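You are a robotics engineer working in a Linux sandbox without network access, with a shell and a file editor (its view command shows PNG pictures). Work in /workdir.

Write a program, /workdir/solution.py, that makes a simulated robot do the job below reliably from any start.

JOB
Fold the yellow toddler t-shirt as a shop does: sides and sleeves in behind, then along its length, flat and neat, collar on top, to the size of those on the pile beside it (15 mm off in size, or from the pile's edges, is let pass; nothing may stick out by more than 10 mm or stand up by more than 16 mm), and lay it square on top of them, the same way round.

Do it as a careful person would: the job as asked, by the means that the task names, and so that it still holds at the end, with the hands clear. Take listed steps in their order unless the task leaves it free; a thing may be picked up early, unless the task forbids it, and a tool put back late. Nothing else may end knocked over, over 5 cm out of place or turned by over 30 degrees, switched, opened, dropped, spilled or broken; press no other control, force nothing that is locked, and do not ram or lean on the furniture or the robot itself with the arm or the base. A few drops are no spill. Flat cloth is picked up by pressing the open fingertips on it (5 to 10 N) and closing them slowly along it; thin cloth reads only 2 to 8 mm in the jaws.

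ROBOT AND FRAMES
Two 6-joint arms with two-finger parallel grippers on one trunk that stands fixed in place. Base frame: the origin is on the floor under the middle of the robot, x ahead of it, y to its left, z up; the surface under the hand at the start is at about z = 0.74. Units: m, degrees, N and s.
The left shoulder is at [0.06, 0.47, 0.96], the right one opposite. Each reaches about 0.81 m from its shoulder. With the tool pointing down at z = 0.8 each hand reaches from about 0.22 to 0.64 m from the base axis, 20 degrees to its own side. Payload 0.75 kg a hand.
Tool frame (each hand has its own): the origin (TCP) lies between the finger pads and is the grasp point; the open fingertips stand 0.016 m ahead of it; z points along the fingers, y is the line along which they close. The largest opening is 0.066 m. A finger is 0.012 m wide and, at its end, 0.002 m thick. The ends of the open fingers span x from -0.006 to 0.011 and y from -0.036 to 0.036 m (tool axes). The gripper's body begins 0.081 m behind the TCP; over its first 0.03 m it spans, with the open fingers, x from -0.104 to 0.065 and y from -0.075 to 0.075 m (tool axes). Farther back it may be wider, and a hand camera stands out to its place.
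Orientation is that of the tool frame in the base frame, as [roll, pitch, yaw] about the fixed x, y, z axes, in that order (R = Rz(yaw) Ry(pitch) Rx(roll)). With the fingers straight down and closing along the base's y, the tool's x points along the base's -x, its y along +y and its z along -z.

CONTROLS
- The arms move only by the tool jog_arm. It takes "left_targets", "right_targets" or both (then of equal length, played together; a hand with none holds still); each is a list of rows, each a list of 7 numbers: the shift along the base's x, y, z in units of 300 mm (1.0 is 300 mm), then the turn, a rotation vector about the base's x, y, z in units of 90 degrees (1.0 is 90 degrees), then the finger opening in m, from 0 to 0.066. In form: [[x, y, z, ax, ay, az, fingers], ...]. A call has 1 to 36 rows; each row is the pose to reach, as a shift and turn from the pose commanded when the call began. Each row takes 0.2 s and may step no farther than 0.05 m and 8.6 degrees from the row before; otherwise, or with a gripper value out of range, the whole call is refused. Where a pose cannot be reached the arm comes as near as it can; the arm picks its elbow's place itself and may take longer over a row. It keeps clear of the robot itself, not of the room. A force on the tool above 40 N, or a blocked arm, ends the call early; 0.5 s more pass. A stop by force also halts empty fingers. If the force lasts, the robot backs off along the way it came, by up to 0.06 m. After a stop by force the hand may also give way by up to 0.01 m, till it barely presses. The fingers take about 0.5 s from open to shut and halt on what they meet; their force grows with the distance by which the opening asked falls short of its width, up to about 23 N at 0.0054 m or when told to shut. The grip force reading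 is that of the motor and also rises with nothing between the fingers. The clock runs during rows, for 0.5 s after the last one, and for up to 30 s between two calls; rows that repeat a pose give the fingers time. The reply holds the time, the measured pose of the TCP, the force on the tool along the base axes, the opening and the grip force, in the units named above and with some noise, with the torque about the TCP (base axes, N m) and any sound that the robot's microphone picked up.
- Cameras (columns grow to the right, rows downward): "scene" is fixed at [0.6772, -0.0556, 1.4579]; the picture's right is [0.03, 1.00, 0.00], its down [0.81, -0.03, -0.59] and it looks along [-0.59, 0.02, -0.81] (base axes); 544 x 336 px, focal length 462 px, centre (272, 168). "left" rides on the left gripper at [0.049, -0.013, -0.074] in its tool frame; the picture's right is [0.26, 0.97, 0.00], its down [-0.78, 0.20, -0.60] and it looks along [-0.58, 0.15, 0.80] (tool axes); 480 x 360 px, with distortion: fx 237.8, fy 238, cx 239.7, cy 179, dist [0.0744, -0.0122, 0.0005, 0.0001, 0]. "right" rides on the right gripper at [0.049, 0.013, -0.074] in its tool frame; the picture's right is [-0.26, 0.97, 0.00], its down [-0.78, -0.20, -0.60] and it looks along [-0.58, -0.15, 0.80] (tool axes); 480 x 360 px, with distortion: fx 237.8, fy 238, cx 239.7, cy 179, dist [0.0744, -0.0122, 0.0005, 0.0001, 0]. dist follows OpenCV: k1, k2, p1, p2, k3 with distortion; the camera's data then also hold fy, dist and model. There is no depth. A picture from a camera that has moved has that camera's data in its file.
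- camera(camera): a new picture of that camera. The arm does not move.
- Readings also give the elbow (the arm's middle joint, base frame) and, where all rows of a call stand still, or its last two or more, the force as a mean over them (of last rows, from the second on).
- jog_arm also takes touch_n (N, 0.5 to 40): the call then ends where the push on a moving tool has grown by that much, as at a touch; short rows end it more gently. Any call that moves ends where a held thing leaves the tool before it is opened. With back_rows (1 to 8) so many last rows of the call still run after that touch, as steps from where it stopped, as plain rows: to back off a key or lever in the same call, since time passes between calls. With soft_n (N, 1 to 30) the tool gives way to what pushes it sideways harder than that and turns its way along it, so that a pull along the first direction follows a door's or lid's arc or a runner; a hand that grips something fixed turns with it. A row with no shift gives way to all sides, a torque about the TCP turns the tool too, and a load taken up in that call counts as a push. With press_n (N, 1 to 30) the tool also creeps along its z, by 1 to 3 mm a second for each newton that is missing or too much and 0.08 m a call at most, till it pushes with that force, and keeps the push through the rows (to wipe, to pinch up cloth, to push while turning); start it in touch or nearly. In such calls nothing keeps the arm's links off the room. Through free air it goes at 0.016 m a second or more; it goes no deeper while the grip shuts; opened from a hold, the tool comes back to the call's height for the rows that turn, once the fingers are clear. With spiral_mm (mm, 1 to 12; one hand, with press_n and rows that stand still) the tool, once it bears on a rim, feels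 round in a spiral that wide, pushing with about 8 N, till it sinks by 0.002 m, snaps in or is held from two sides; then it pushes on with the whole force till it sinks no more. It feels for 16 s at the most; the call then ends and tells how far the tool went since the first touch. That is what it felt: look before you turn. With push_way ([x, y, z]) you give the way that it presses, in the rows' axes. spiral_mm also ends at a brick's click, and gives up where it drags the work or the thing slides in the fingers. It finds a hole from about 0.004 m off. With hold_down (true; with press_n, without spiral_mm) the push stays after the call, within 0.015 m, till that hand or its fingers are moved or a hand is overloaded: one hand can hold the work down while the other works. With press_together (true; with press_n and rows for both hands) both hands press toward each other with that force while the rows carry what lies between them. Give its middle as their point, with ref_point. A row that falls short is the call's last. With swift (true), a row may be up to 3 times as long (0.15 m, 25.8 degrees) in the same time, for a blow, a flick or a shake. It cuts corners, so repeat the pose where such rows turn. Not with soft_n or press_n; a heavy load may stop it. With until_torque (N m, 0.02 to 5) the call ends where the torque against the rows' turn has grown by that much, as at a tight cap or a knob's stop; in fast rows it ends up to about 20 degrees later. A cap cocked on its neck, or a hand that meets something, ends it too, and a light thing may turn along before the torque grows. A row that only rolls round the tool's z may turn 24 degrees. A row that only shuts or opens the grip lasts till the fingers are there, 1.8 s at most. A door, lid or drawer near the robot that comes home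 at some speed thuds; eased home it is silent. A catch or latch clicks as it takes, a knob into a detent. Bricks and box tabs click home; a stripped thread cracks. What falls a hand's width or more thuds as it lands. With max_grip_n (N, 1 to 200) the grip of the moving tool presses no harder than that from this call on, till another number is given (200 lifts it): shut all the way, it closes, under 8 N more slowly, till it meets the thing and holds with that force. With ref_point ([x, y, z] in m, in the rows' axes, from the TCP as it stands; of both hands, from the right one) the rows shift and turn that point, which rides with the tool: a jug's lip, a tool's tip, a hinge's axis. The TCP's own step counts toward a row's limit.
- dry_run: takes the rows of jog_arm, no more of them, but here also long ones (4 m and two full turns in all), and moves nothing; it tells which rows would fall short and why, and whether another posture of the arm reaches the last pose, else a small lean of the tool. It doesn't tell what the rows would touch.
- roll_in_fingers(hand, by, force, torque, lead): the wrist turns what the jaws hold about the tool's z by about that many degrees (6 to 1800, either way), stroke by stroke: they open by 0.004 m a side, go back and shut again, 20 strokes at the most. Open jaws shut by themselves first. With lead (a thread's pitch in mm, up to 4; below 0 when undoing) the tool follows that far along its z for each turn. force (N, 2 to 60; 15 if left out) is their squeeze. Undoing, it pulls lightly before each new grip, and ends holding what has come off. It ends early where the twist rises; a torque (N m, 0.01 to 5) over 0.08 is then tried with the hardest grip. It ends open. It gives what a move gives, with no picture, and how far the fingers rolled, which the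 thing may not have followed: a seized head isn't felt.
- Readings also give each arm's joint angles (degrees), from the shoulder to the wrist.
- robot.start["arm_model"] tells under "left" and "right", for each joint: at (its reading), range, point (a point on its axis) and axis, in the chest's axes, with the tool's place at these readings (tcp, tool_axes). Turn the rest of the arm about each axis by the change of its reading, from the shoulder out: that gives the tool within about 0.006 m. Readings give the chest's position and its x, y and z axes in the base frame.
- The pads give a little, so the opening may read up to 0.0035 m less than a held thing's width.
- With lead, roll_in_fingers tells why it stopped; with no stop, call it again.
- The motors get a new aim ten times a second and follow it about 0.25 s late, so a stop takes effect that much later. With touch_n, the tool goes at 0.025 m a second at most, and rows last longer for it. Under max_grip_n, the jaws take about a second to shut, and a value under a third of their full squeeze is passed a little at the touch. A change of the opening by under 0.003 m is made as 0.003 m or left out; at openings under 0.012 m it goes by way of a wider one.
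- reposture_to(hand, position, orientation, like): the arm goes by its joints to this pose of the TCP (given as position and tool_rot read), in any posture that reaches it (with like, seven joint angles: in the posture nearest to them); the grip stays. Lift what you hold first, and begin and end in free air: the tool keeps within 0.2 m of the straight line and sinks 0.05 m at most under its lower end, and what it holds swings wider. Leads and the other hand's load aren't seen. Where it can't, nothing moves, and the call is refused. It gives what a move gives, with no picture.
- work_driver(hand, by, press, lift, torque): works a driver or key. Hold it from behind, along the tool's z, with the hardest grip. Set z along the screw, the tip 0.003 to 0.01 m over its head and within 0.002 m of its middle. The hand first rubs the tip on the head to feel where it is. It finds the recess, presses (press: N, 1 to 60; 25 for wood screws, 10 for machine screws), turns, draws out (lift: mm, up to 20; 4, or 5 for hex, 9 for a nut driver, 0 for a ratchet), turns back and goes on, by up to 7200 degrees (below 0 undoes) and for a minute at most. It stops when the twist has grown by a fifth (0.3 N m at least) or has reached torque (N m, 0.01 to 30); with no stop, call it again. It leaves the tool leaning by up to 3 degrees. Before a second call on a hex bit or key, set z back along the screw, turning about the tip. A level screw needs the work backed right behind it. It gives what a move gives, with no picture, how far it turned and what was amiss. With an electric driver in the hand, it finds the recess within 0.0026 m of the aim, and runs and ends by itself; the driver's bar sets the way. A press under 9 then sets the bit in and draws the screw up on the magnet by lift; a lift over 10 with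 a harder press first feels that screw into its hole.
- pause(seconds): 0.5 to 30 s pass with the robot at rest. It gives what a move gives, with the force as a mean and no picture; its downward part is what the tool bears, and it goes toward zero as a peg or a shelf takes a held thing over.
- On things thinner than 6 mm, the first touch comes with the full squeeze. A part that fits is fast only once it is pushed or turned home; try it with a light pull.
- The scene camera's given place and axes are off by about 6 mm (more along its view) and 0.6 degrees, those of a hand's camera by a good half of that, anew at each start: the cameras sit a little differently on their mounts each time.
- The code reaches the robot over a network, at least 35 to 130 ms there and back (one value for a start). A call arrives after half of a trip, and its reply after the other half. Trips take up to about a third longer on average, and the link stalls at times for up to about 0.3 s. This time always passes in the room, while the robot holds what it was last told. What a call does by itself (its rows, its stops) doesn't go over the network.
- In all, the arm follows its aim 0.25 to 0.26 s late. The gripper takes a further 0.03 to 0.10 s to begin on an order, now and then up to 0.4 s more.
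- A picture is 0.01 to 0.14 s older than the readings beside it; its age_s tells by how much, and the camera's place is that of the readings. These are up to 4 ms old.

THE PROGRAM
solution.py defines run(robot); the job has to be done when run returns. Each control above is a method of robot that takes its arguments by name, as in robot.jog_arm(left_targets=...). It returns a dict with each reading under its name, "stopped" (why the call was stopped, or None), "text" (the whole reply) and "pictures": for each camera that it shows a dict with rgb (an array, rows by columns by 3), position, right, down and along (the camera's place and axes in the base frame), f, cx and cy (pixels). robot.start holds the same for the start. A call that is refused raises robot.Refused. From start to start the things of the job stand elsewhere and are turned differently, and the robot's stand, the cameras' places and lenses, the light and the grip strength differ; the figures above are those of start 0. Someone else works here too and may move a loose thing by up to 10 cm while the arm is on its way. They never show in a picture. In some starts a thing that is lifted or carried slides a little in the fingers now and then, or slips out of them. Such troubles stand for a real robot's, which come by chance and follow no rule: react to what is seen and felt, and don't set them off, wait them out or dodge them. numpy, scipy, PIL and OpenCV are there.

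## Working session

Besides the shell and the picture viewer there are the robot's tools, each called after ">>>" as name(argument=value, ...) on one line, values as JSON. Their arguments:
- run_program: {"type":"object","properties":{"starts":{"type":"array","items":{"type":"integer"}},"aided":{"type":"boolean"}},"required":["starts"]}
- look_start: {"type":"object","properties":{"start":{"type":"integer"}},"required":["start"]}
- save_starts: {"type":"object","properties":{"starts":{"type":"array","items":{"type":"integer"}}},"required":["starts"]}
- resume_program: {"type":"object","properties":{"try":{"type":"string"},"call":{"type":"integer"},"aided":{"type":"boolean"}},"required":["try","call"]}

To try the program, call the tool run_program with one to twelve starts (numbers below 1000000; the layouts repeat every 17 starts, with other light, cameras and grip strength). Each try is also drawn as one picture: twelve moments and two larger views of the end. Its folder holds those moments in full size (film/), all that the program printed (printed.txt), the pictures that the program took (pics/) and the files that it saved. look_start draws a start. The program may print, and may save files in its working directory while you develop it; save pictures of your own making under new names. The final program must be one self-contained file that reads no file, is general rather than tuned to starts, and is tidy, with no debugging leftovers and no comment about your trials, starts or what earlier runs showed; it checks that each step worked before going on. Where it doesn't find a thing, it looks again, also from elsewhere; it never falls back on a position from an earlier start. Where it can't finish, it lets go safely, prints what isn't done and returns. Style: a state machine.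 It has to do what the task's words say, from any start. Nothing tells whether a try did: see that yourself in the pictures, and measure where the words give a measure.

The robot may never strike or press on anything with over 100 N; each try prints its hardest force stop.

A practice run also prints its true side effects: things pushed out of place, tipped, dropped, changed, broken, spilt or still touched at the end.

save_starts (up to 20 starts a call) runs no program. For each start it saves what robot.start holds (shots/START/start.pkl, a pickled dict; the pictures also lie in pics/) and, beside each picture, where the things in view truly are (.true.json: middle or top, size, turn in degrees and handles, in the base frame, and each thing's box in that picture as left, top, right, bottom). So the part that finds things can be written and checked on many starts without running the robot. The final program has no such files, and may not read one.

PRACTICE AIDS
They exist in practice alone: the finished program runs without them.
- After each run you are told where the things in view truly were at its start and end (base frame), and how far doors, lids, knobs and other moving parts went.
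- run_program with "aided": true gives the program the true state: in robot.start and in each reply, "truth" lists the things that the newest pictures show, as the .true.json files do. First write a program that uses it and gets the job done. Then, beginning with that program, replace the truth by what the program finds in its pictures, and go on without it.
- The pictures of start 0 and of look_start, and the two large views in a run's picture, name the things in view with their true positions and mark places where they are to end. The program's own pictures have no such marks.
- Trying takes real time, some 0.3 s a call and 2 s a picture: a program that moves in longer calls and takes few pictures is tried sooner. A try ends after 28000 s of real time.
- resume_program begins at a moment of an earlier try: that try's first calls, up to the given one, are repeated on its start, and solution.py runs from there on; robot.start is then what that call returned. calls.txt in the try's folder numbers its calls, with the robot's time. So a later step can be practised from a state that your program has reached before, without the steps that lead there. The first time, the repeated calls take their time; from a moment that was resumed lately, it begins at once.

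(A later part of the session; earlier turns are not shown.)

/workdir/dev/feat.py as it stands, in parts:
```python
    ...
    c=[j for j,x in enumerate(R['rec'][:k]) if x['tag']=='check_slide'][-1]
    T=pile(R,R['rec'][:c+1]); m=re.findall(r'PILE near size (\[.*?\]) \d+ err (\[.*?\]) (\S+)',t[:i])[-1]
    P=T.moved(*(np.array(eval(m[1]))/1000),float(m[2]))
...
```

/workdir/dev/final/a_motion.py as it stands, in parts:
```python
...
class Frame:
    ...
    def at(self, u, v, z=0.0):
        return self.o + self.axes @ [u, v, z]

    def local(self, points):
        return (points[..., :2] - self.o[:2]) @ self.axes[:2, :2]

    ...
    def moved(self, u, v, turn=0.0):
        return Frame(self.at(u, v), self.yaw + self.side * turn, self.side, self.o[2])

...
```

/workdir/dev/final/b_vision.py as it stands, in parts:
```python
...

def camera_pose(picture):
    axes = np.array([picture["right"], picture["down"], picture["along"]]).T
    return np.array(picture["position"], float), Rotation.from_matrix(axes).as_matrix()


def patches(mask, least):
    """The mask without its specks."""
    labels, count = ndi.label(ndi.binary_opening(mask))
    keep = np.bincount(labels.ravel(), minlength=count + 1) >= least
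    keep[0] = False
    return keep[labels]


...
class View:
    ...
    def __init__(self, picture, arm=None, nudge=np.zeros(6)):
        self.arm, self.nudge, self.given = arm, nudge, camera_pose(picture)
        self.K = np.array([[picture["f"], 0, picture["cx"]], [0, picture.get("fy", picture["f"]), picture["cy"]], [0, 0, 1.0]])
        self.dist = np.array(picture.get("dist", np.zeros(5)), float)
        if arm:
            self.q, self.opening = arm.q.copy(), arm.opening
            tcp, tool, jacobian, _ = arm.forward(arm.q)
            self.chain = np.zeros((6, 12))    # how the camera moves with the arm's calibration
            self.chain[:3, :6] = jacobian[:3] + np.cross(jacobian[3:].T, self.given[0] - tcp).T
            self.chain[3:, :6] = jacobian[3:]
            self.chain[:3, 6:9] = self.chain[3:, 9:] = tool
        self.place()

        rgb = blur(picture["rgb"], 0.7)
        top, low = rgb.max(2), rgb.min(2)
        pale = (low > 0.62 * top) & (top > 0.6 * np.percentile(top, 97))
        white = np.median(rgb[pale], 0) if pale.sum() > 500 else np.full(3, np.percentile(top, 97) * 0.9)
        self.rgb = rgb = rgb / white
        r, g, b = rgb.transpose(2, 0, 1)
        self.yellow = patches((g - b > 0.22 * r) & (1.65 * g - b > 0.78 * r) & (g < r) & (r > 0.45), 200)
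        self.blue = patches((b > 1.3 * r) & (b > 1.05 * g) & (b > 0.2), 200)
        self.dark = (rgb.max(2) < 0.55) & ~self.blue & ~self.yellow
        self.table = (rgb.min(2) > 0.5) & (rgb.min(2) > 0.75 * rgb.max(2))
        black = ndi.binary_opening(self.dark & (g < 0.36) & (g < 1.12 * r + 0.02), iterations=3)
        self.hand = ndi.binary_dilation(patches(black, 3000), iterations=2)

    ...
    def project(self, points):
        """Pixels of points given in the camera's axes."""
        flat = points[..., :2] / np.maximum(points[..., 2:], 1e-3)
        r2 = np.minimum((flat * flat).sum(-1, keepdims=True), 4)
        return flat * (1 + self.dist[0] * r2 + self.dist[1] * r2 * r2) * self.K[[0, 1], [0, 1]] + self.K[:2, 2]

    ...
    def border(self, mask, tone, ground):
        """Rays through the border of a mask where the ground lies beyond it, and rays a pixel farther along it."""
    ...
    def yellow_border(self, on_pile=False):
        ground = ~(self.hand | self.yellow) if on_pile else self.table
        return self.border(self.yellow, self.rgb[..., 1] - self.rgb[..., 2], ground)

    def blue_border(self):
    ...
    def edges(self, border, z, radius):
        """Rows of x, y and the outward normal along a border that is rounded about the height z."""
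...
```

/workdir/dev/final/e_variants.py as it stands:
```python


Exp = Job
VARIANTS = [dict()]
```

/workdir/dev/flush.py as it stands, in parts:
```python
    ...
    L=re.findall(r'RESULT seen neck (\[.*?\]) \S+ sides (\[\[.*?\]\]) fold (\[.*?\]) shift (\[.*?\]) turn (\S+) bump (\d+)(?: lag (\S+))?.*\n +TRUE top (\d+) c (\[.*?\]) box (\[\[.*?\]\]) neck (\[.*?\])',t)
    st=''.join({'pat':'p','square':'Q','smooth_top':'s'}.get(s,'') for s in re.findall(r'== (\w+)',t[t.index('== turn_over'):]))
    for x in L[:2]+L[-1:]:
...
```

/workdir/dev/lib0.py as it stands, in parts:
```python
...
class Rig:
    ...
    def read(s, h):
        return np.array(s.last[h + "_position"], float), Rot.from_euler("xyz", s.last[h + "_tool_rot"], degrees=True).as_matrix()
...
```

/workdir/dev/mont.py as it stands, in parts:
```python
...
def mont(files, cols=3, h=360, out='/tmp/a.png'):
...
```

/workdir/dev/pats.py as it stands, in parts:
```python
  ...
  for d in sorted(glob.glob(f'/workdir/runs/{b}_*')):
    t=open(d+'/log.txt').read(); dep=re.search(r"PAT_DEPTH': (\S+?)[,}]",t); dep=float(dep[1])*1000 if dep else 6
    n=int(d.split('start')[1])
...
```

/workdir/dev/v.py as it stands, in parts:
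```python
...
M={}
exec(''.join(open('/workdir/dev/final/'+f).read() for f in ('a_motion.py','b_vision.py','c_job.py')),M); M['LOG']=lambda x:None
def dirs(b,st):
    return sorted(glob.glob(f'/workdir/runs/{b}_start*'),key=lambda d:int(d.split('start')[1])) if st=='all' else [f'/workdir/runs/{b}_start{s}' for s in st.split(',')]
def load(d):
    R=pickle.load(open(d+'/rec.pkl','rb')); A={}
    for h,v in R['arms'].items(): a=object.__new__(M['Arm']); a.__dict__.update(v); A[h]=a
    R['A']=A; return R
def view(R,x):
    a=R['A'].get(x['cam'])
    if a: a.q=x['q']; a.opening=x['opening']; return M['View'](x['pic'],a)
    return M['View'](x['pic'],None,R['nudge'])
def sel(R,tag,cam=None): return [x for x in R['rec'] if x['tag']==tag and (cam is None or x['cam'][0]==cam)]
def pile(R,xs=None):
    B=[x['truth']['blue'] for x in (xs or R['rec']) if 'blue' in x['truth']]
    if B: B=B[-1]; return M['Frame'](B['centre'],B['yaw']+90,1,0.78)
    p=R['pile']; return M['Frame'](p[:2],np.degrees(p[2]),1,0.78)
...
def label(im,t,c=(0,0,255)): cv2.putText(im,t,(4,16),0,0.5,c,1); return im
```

View /tmp/a.png

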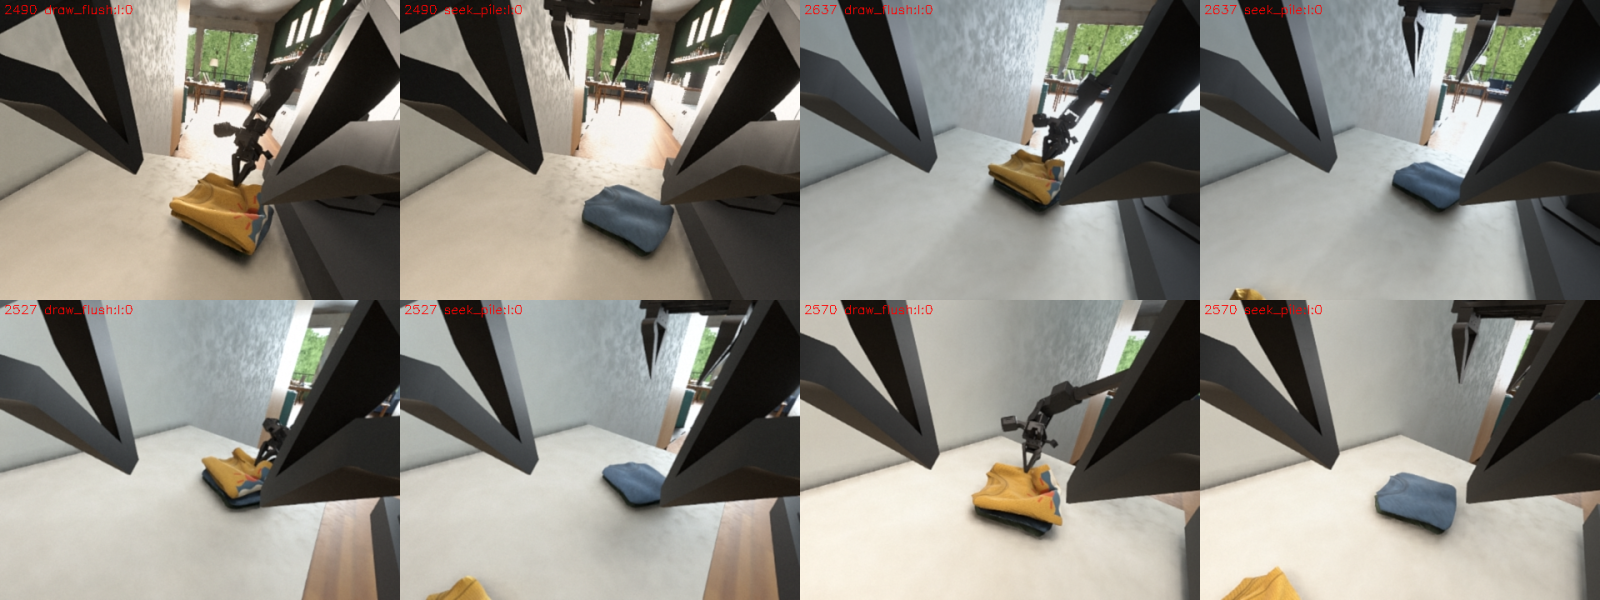

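```bash
cd /workdir/dev; cat > masks.py <<'E'
from v import *
ims=[]
def crop(R,x,F,s=3,half=(130,190)):
    w=view(R,x); px=w.project((F.at(0,0.03,0.01)-w.c)@w.rot).astype(int)
    im=np.clip(w.rgb*215,0,255).astype(np.uint8)[...,::-1].copy()
    big=cv2.resize(im,None,fx=s,fy=s,interpolation=cv2.INTER_CUBIC)
    for c in cv2.findContours(w.yellow.astype(np.uint8),1,1)[0]:
        for p in c[::2,0]: cv2.circle(big,(int(p[0]*s+s//2),int(p[1]*s+s//2)),1,(255,0,0),-1)
    big=np.pad(big,((600,600),(600,600),(0,0)))
    return big[int(px[1]*s)+600-half[0]:int(px[1]*s)+600+half[0],int(px[0]*s)+600-half[1]:int(px[0]*s)+600+half[1]][::-1,::-1].copy()
for d in dirs(sys.argv[1],'all'):
    R=load(d); ims.append(label(crop(R,sel(R,'draw_flush','l')[0],pile(R,[x for x in R['rec'] if x['tag']=='check_slide'])),d[-4:]))
R=load(dirs('024','2490')[0]); xs=sel(R,'inspect')
for k in (0,2,4,14): ims.append(crop(R,xs[k],pile(R),1))
mont(ims,4,260)
E
python3 masks.py 024
```

```text
(no output)
```

View /tmp/a.png

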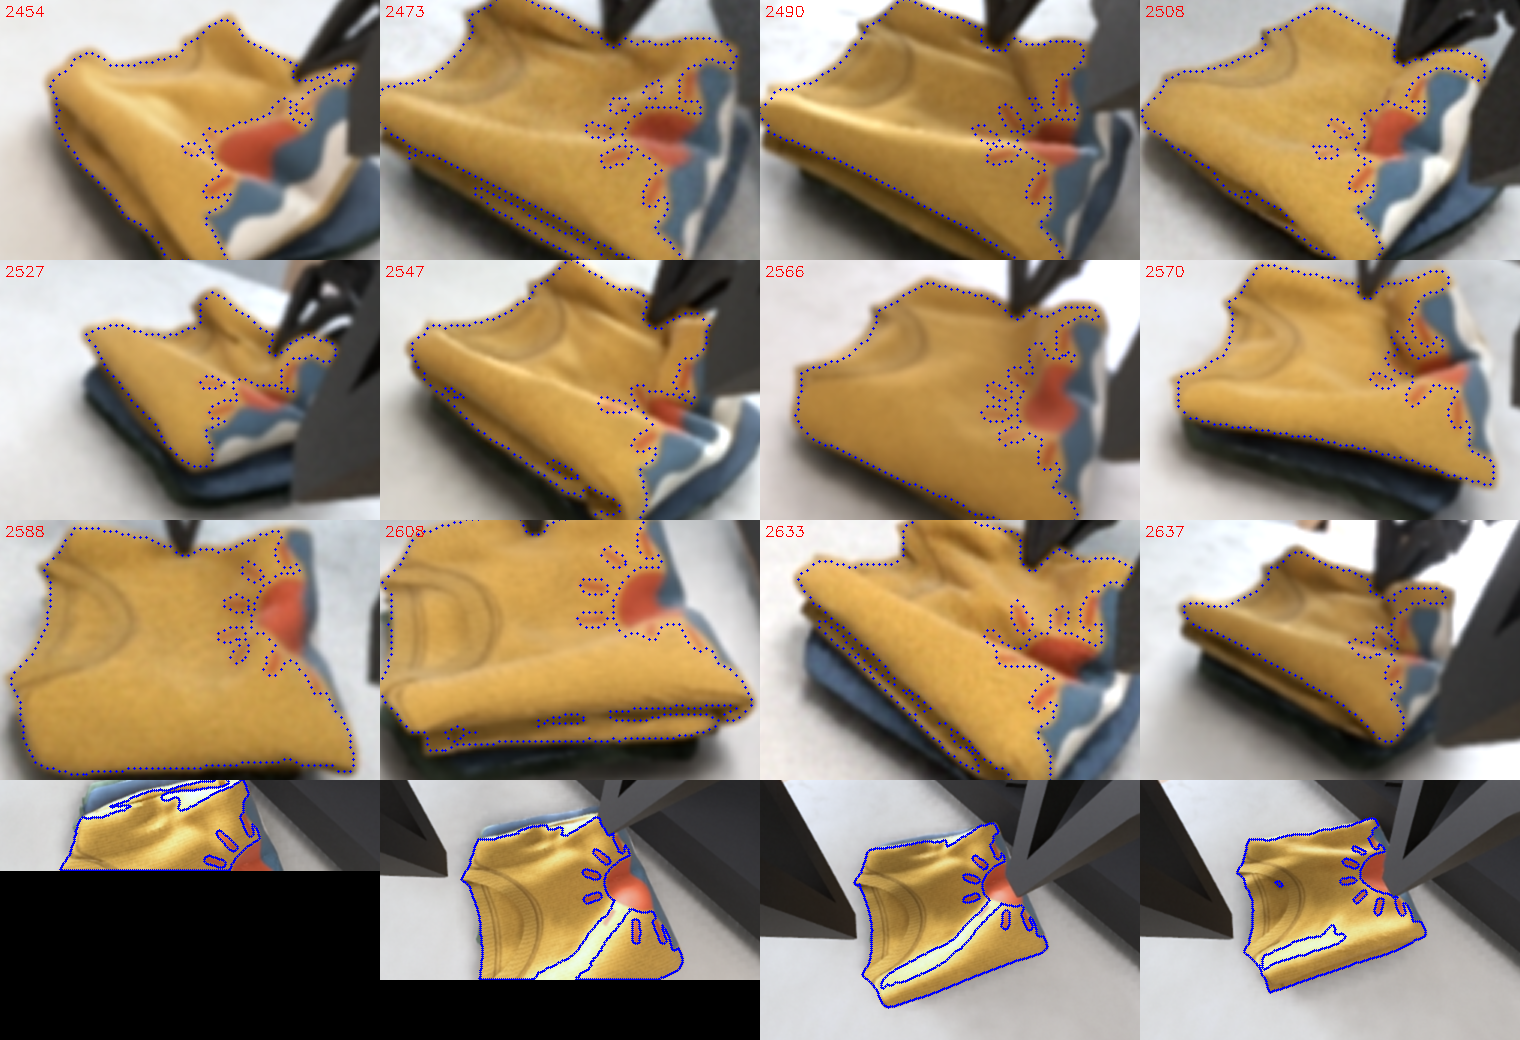

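```bash
cd /workdir/dev/final; cp b_vision.py /tmp/b_024.py; cp c_job.py /tmp/c_job_024.py; python3 - <<'E'
s=open('b_vision.py').read()
s=s.replace('''        white = np.median(rgb[pale], 0) if pale.sum() > 500 else np.full(3, np.percentile(top, 97) * 0.9)
        self.rgb = rgb = rgb / white
        r, g, b = rgb.transpose(2, 0, 1)
        self.yellow = patches((g - b > 0.22 * r) & (1.65 * g - b > 0.78 * r) & (g < r) & (r > 0.45), 200)
''','''        white = np.median(rgb[pale], 0) if pale.sum() > 500 else np.full(3, np.percentile(top, 97) * 0.9)
        glare = (rgb[..., 0] > 245) & (rgb[..., 1] - rgb[..., 2] > 25)
        self.rgb = rgb = rgb / white
        r, g, b = rgb.transpose(2, 0, 1)
        hue = (g - b > 0.22 * r) & (1.65 * g - b > 0.78 * r) & (g < r)
        self.yellow = patches(hue & (r > 0.45), 200)
        self.yellowish = patches(hue & (r > DIM) | glare & (g - b > 0.08), 200)    # also in deep shade and in glare
''')
s=s.replace('''        ground = ~(self.hand | self.yellow) if on_pile else self.table
        return self.border(self.yellow, self.rgb[..., 1] - self.rgb[..., 2], ground)
''','''        mask, ground = (self.yellowish, ~(self.hand | self.yellowish)) if on_pile else (self.yellow, self.table)
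        return self.border(mask, self.rgb[..., 1] - self.rgb[..., 2], ground)
''')
s=s.replace("def camera_pose(picture):","DIM = 0.2\ndef camera_pose(picture):")
open('b_vision.py','w').write(s)
E
cd ..; cat > watch.py <<'E'
from v import *
out={}
for d in sum((dirs(b,'all') for b in sys.argv[1:]),[]):
    R=load(d); t=open(d+'/log.txt').read(); i=t.index('== turn_over')
    T=pile(R,[x for x in R['rec'] if x['tag']=='check_slide']); m=re.findall(r'PILE near size (\[.*?\]) \d+ err (\[.*?\]) (\S+)',t[:i])[-1]
    P=T.moved(*(np.array(eval(m[1]))/1000),float(m[2])); brink=int(re.search(r'brink (\d+)',t)[1])
    for x in sel(R,'draw_flush','l'):
        Y=x['truth']['yellow']; box=np.sort(T.local(np.array(Y['corners']))[:,1])*1000; row=[T.local(np.array(Y['centre']))[1]*1000,box[-2:].mean(),box[-1]]
        for dim in (.45,.3,.2,.12):
            M['DIM']=dim; w=view(R,x); e=w.edges(w.yellow_border(True),.789,.009); u,v=P.local(e).T
            s=v[(e[:,2:]@P.V[:2]>.7)&(abs(u)<.075)&(abs(v-.12)<.08)]*1000
            row+=[np.median(s)-brink if len(s)>5 else np.nan,np.quantile(s,.8)-brink if len(s)>5 else np.nan]
        out[d[-4:],x['n']]=row; print(d[-4:],np.round(row))
A=np.array(list(out.values())); A=A[np.isfinite(A).all(1)]
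for k in range(3):
    for j in range(3,A.shape[1]):
        b=np.polyfit(A[:,j],A[:,k],1); print(k,j,b.round(2),(A[:,k]-np.polyval(b,A[:,j])).std().round(1),end=' | ')
    print()
E
python3 watch.py 024
```

```text
2454 [16. 91. 99. 25. 31. 25. 31. 25. 31. 25. 31.]
2454 [ 7. 82. 91. 17. 27. 18. 27. 18. 27. 18. 27.]
2454 [ 4. 79. 88. 14. 23. 14. 23. 15. 23. 14. 24.]
2473 [ 22. 101. 108.  24.  28.  28.  28.  28.  28.  28.  29.]
2473 [ 12.  92. 101.  14.  16.  15.  16.  15.  16.  15.  17.]
2490 [ 23. 102. 108.   5.   8.  27.  29.  27.  29.  28.  30.]
2508 [ 25. 105. 117.  36.  41.  38.  43.  39.  42.  39.  43.]
2508 [ 13.  97. 109.  20.  24.  21.  25.  22.  27.  21.  27.]
2508 [  8.  92. 103.  13.  18.  16.  19.  17.  20.  17.  22.]
2527 [ 4. 79. 80. -2. -0. -0.  1. -0.  2.  1.  2.]
2547 [ 13.  92. 100.  15.  19.  15.  19.  15.  20.  17.  20.]
2566 [ 24. 110. 114.  44.  48.  46.  49.  46.  49.  46.  49.]
2566 [ 13. 102. 109.  29.  31.  34.  34.  34.  35.  35.  36.]
2566 [-1. 87. 98.  9. 14. 15. 16. 15. 17. 15. 17.]
2570 [ 8. 83. 98.  0. 13.  1. 13.  1. 14.  2. 14.]
2588 [ 25. 108. 115.  34.  44.  34.  45.  34.  45.  35.  45.]
2588 [ 13.  96. 105.  15.  28.  16.  29.  18.  29.  18.  31.]
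2608 [14. 93. 95. 13. 15. 12. 15. 12. 15. 12. 16.]
2633 [ 6. 74. 81.  2.  6.  3.  5.  3.  6.  3.  6.]
2637 [ 14.  92. 100. -16.  -9.  nan  nan  nan  nan  nan  nan]
2637 [  4.  82.  91. -28. -26.  nan  nan  nan  nan  nan  nan]
0 3 [0.43 5.68] 5.5 | 0 4 [0.39 4.22] 5.8 | 0 5 [0.49 3.39] 4.8 | 0 6 [0.48 1.34] 4.9 | 0 7 [0.49 3.31] 4.8 | 0 8 [0.48 1.21] 5.0 | 0 9 [0.49 3.09] 4.7 | 0 10 [0.48 0.97] 5.0 | 
1 3 [ 0.65 81.78] 6.3 | 1 4 [ 0.57 79.9 ] 7.0 | 1 5 [ 0.73 78.32] 4.7 | 1 6 [ 0.68 76.05] 5.6 | 1 7 [ 0.73 78.1 ] 4.7 | 1 8 [ 0.69 75.62] 5.5 | 1 9 [ 0.74 77.78] 4.5 | 1 10 [ 0.7  75.05] 5.4 | 
2 3 [ 0.64 89.88] 6.9 | 2 4 [ 0.6  87.19] 7.1 | 2 5 [ 0.72 86.67] 5.7 | 2 6 [ 0.7  83.53] 5.8 | 2 7 [ 0.72 86.38] 5.5 | 2 8 [ 0.71 83.07] 5.7 | 2 9 [ 0.72 86.12] 5.5 | 2 10 [ 0.72 82.47] 5.5 | 
```

```bash
cd /workdir/dev/final; wc -l *.py; cat build.sh; cat a_motion.py
```

```text
  307 a_motion.py
  387 b_vision.py
  759 c_job.py
   66 d_dev.py
    4 e_variants.py
 1523 total
#!/bin/bash
# build.sh dev|final
cd /workdir/dev/final
if [ "$1" = final ]; then cat a_motion.py b_vision.py c_job.py | grep -v '# DEV$' > /workdir/solution.py
else cat a_motion.py b_vision.py c_job.py d_dev.py e_variants.py > /workdir/solution.py; fi
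python3 -m py_compile /workdir/solution.py && wc -l /workdir/solution.py
"""Fold a flat t-shirt as a shop does and lay it on the pile beside it.

The shirt lies face down. It is drawn to where both arms reach it, its sides and sleeves are folded in and
its hem is laid over the collar. The pack is then slid next to the pile, turned over onto it, which brings
the collar on top, and patted flat. Units are metres and, unless a name says otherwise, degrees.
"""
import copy
import math
from collections import Counter, namedtuple

import cv2
import numpy as np
import scipy.ndimage as ndi
from scipy.spatial.transform import Rotation

UP = np.array([0.0, 0.0, 1.0])
TABLE = 0.74
OPEN = 0.066
TIP = 0.016            # from the TCP to the fingertips
WRIST = 0.200 + TIP    # from the wrist to the fingertips
REACH = 0.591          # from the shoulder to the wrist
STAND = 0.17           # x of the front of the robot's own stand
PAD_GIVE = 0.00008     # per N of grip

# Where the fingertips are, how the tool is turned, its opening, and its downward push and level pull in N.
Pose = namedtuple("Pose", "tip rot grip push pull", defaults=(OPEN, 0.0, 0 * UP))


# ---------------------------------------------------------------- geometry

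def unit(vector):
    return np.asarray(vector, float) / np.linalg.norm(vector)


def rotation(vector):
    return cv2.Rodrigues(np.asarray(vector, float))[0]


def rotation_vector(matrix):
    return Rotation.from_matrix(matrix).as_rotvec()


def about(axis, degrees):
    return rotation(np.multiply(axis, math.radians(degrees)))


def plane(radians):
    return rotation(UP * radians)[:2, :2]


def level_grid(xs, ys, z):
    return np.stack(np.broadcast_arrays(xs[:, None], ys[None], z), -1)


def attitude(yaw, lean=0.0):
    """The tool pointing down with its camera looking along yaw, leant ahead by the given angle."""
    return about(UP, yaw) @ about([0, 1, 0], -lean) @ np.diag([-1.0, 1.0, -1.0])


def tilt(rot, toward, degrees):
    """Swing the fingers toward a level direction."""
    return about(np.cross(toward, UP), degrees) @ rot


def blend(a, b, share):
    mixed = Pose(*(x + (y - x) * share for x, y in zip(a, b)))
    return mixed._replace(rot=rotation(rotation_vector(b.rot @ a.rot.T) * share) @ a.rot)


class Frame:
    """Level axes: u runs along the yaw, v to its left (side 1) or right (side -1), z upward."""

    def __init__(self, origin, yaw, side=1, z=TABLE):
        self.o, self.yaw, self.side = np.array([origin[0], origin[1], z]), yaw, side
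        self.axes = about(UP, yaw) * [1, side, 1]
        self.U, self.V = self.axes[:, 0], self.axes[:, 1]
        self.pose = [origin[0], origin[1], math.radians(yaw)]

    @classmethod
    def fitted(cls, fit, side=1, z=TABLE):
        return cls(fit[:2], math.degrees(math.remainder(fit[2], math.tau)), side, z)

    def at(self, u, v, z=0.0):
        return self.o + self.axes @ [u, v, z]

    def local(self, points):
        return (points[..., :2] - self.o[:2]) @ self.axes[:2, :2]

    def place(self, polygon):
        return polygon @ plane(self.pose[2]).T + self.o[:2]

    def moved(self, u, v, turn=0.0):
        return Frame(self.at(u, v), self.yaw + self.side * turn, self.side, self.o[2])

    def grid(self, us, vs, z):
        return level_grid(us, vs, z) @ self.axes.T + self.o

    def rear(self, size):
        """The least x of a rectangle about the origin."""
        return self.o[0] - abs(self.axes[0, :2]) @ size / 2

    def facing(self, side):
        return Frame(self.o, self.yaw, side, self.o[2])


# ---------------------------------------------------------------- arms

class Arm:
    """Kinematics of one arm, with its calibration and what its soft joints lose on the way to a pose."""
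    JOINTS = [0, 1, 3, 4, 5, 6]
    SAG = np.radians([0, 0.14, 0.14, 0.6, 0.6, 0])               # per N m of weight
    FRICTION = np.radians([0.24, 0.63, 0.46, 0.12, 0.06, 0.31])
    GIVE = 1 / np.array([200, 250, 200, 65, 65, 16])             # rad per N m

    def __init__(self, name, start):
        self.name, self.side = name, 1 if name == "left" else -1
        model, chest = start["arm_model"][name], np.array(start["chest position"])
        self.q0 = np.radians(model["at"])[self.JOINTS]
        self.limits = np.radians(model["range"])[self.JOINTS]
        self.points = np.array(model["point"])[self.JOINTS] + chest
        self.axes = np.array([unit(axis) for axis in np.array(model["axis"])[self.JOINTS]])
        self.tcp0 = np.array(model["tcp"]) + chest
        self.rot0 = Rotation.from_matrix(np.array(model["tool_axes"]).T).as_matrix()
        self.shoulder = self.points[1]
        self.offsets, self.mount = np.zeros(6), np.zeros(6)
        self.take(start)
        self.resync(OPEN)
        place, axes = camera_pose(start["pictures"][name])
        self.camera = (self.read_rot.T @ (place - self.read_tcp), self.read_rot.T @ axes)

    def take(self, reply):
        self.q = np.radians(reply[self.name + "_joint angles"])[self.JOINTS]
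        self.read_tcp = np.array(reply[self.name + "_position"], float)
        self.read_rot = Rotation.from_euler("xyz", reply[self.name + "_tool_rot"], degrees=True).as_matrix()
        self.opening, self.force = reply[self.name + "_opening"], np.array(reply[self.name + "_ft_force"])
        self.thickness = self.opening + PAD_GIVE * reply[self.name + "_finger_force"]

    def resync(self, grip):
        """Go on from where the arm stands."""
        self.stick, self.bias, self.q_goal = np.zeros(6), np.zeros(6), self.q.copy()
        self.sent = self.command(Pose(*self.where(), grip))

    def forward(self, q):
        """The TCP, the tool's rotation, the Jacobian and the torques of the arm's weight."""
        rot, shift, points, axes = np.eye(3), np.zeros(3), [], []
        for point, axis, angle in zip(self.points, self.axes, q - self.q0):
            points.append(rot @ point + shift)
            axes.append(rot @ axis)
            turn = rotation(axis * angle)
            rot, shift = rot @ turn, shift + rot @ (point - turn @ point)
        points, axes, tcp, rot = np.array(points), np.array(axes), rot @ self.tcp0 + shift, rot @ self.rot0
        torques = np.zeros(6)
        for middle, weight, n in (((points[1] + points[2]) / 2, 7.8, 2), ((points[2] + points[4]) / 2, 8.8, 4),
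                                  (points[4] + 0.09 * rot[:, 2], 7.8, 6)):
            lever = middle - points[:n]
            torques[:n] += weight * (lever[:, 0] * axes[:n, 1] - lever[:, 1] * axes[:n, 0])
        return tcp, rot, np.vstack([np.cross(axes, tcp - points).T, axes.T]), torques

    def inverse(self, tcp, rot, q):
        """Joint angles near q for a pose of the TCP, and by how much they miss it."""
        weights = np.array([1, 1, 1, 0.2, 0.2, 0.2])
        for _ in range(40):
            at, turned, jacobian, _ = self.forward(q)
            miss = weights * np.r_[tcp - at, cv2.Rodrigues(rot @ turned.T)[0].ravel()]
            if np.linalg.norm(miss) < 1e-4:
                break
            jacobian = jacobian * weights[:, None]
            step = jacobian.T @ np.linalg.solve(jacobian @ jacobian.T + 2e-5 * np.eye(6), miss)
            q = np.clip(q + step * 0.3 / max(0.3, np.abs(step).max()), *self.limits.T)
        return q, np.linalg.norm(miss)

    def where(self):
        """The calibrated place of the fingertips and rotation of the tool."""
        (tcp0, rot0), (tcp1, rot1) = self.forward(self.q)[:2], self.forward(self.q + self.offsets)[:2]
        rot = rot1 @ rot0.T @ self.read_rot
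        return self.read_tcp + tcp1 - tcp0 + TIP * rot[:, 2], rot

    def error(self):
        tip, rot = self.where()
        return np.r_[self.goal.tip - tip, rotation_vector(self.goal.rot @ rot.T)]

    def learn(self, share):
        """Take a share of the present error out of the commands to come."""
        error = self.error()
        self.bias += share * np.r_[error[:3] - np.cross(error[3:], TIP * self.goal.rot[:, 2]), error[3:]]

    def command(self, pose):
        """What to ask of the TCP so that the arm comes to rest at the pose."""
        last = self.q_goal + self.offsets
        q, self.miss = self.inverse(pose.tip - TIP * pose.rot[:, 2], pose.rot, last)
        if self.miss > 0.002: LOG(f"   IK miss {self.name} {self.miss:.4f} {np.degrees(q).round(0)}")  # DEV
        if self.miss > 0.002 and np.abs(q - last).max() > 0.6:
            q = last
        jacobian, torques = self.forward(q)[2:]
        q = q - self.offsets
        self.stick = np.clip(self.stick + 2 * (q - self.q_goal), -self.FRICTION, self.FRICTION)
        self.q_goal, self.goal = q, pose
        load = (pose.pull - pose.push * UP) @ jacobian[:3]
        tcp, rot = self.forward(q - self.SAG * torques + self.stick + self.GIVE * load)[:2]
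        return tcp + self.bias[:3], rotation(self.bias[3:]) @ rot

    def rows(self, path, longest=1.0):
        """The rows of one call along a path, no step longer than that many times the robot's limit."""
        (tcp0, rot0), rows = self.sent, []
        for pose in path:
            tcp, rot = self.command(pose)
            shift, turn = tcp - self.sent[0], rotation_vector(rot @ self.sent[1].T)
            share = 1 / max(1, np.linalg.norm(shift) / 0.049 / longest, np.linalg.norm(turn) / 0.148 / longest)
            tcp, rot = self.sent = self.sent[0] + share * shift, rotation(share * turn) @ self.sent[1]
            row = np.r_[(tcp - tcp0) / 0.3, rotation_vector(rot @ rot0.T) / (math.pi / 2), np.clip(pose.grip, 0, OPEN)]
            rows.append(row.tolist())
        return rows

    def within_reach(self, tip, rot, axis=None):
        """Lean the tool outward (about an axis, if given) till the wrist is in reach."""
        out = np.cross(tip - self.shoulder, UP)
        axis = unit(out) if axis is None else axis * np.sign(axis @ out)
        for lean in np.arange(0, 60, 0.5):
            leant = about(axis, lean) @ rot
            if np.linalg.norm(tip - WRIST * leant[:, 2] - self.shoulder) <= REACH:
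                break
        return leant

    def shifted(self, shift, **changes):
        return self.goal._replace(tip=self.goal.tip + shift, **changes)


class Rig:
    """Both arms and the cameras."""

    def __init__(self, robot):
        self.robot = robot
        self.arms = [Arm(name, robot.start) for name in ("left", "right")]
        self.scene = View(robot.start["pictures"]["scene"])

    def other(self, arm):
        return self.arms[arm is self.arms[0]]

    def play(self, paths, learn=0.0):
        """Run a path of poses for each given arm. False if the robot stopped or fell short."""
        count = max(len(path) for path in paths.values())
        size = math.ceil(count / math.ceil(count / 36))
        for k in range(0, count, size):
            reply = self.robot.jog_arm(**{arm.name + "_targets": arm.rows(path[k:k + size]) for arm, path in paths.items()})
            for arm in self.arms:
                arm.take(reply)
            dev_jog(self, paths, reply)  # DEV
            if reply["stopped"] or "out of reach" in reply["text"]:
                for arm in paths:
                    arm.resync(arm.goal.grip)
                return False
        for arm in paths:
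            arm.learn(learn)
        return True

    def go(self, *stages, step=0.045, turn=8.0, rows=1, hold=0, learn=0.0):
        """Move the arms together in straight lines through stages, each a pose for every arm that moves."""
        paths = {arm: [arm.goal] for arm in stages[0]}
        for stage in stages:
            starts, count = {arm: path[-1] for arm, path in paths.items()}, rows
            for arm, goal in stage.items():
                angle = np.degrees(np.linalg.norm(rotation_vector(goal.rot @ starts[arm].rot.T)))
                count = max(count, math.ceil(np.linalg.norm(goal.tip - starts[arm].tip) / step), math.ceil(angle / turn))
            for arm, goal in stage.items():
                paths[arm] += [blend(starts[arm], goal, (k + 1) / count) for k in range(count)]
        paths = {arm: [pose._replace(rot=arm.within_reach(pose.tip, pose.rot)) for pose in path[1:] + path[-1:] * hold]
                 for arm, path in paths.items()}
        return self.play(paths, learn)

    def hover(self, *stages):
        """Come to rest right at the last stage, ready for close work."""
        return self.go(*stages, hold=1, learn=1) or self.go(stages[-1], hold=1, learn=1)

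    def steer(self, arm):
        """Make up for what friction has held the hand back in a level move."""
        bias = arm.bias.copy()
        for _ in range(2):
            error = arm.error() * [1, 1, 0, 0, 0, 1]
            if np.linalg.norm(error[:2]) < 0.0025 and abs(error[5]) < math.radians(1.2):
                break
            arm.bias += error
            self.go({arm: arm.goal}, rows=2)
        arm.bias = bias

    def can_reach(self, arm, poses):
        ghost = copy.copy(arm)
        for pose in poses:
            ghost.command(pose)
            if ghost.miss > 0.002 or ghost.q_goal[4] < math.radians(12):
                return False
        reply = self.robot.dry_run(**{arm.name + "_targets": copy.copy(arm).rows(poses, longest=math.inf)})
        dev_dry(reply)  # DEV
        return "every row is in reach" in reply["text"]

    def see(self, arm=None):
        """A picture from an arm's camera, or from the scene camera."""
        name = arm.name if arm else "scene"
        reply = self.robot.camera(camera=name)
        dev_pic(arm, name, reply)  # DEV
        return View(reply["pictures"][name], arm, np.zeros(6) if arm else self.scene.nudge)

    def look(self, poses):
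        if not self.go(poses):
            self.go(poses)
        return [self.see(arm) for arm in poses]
```

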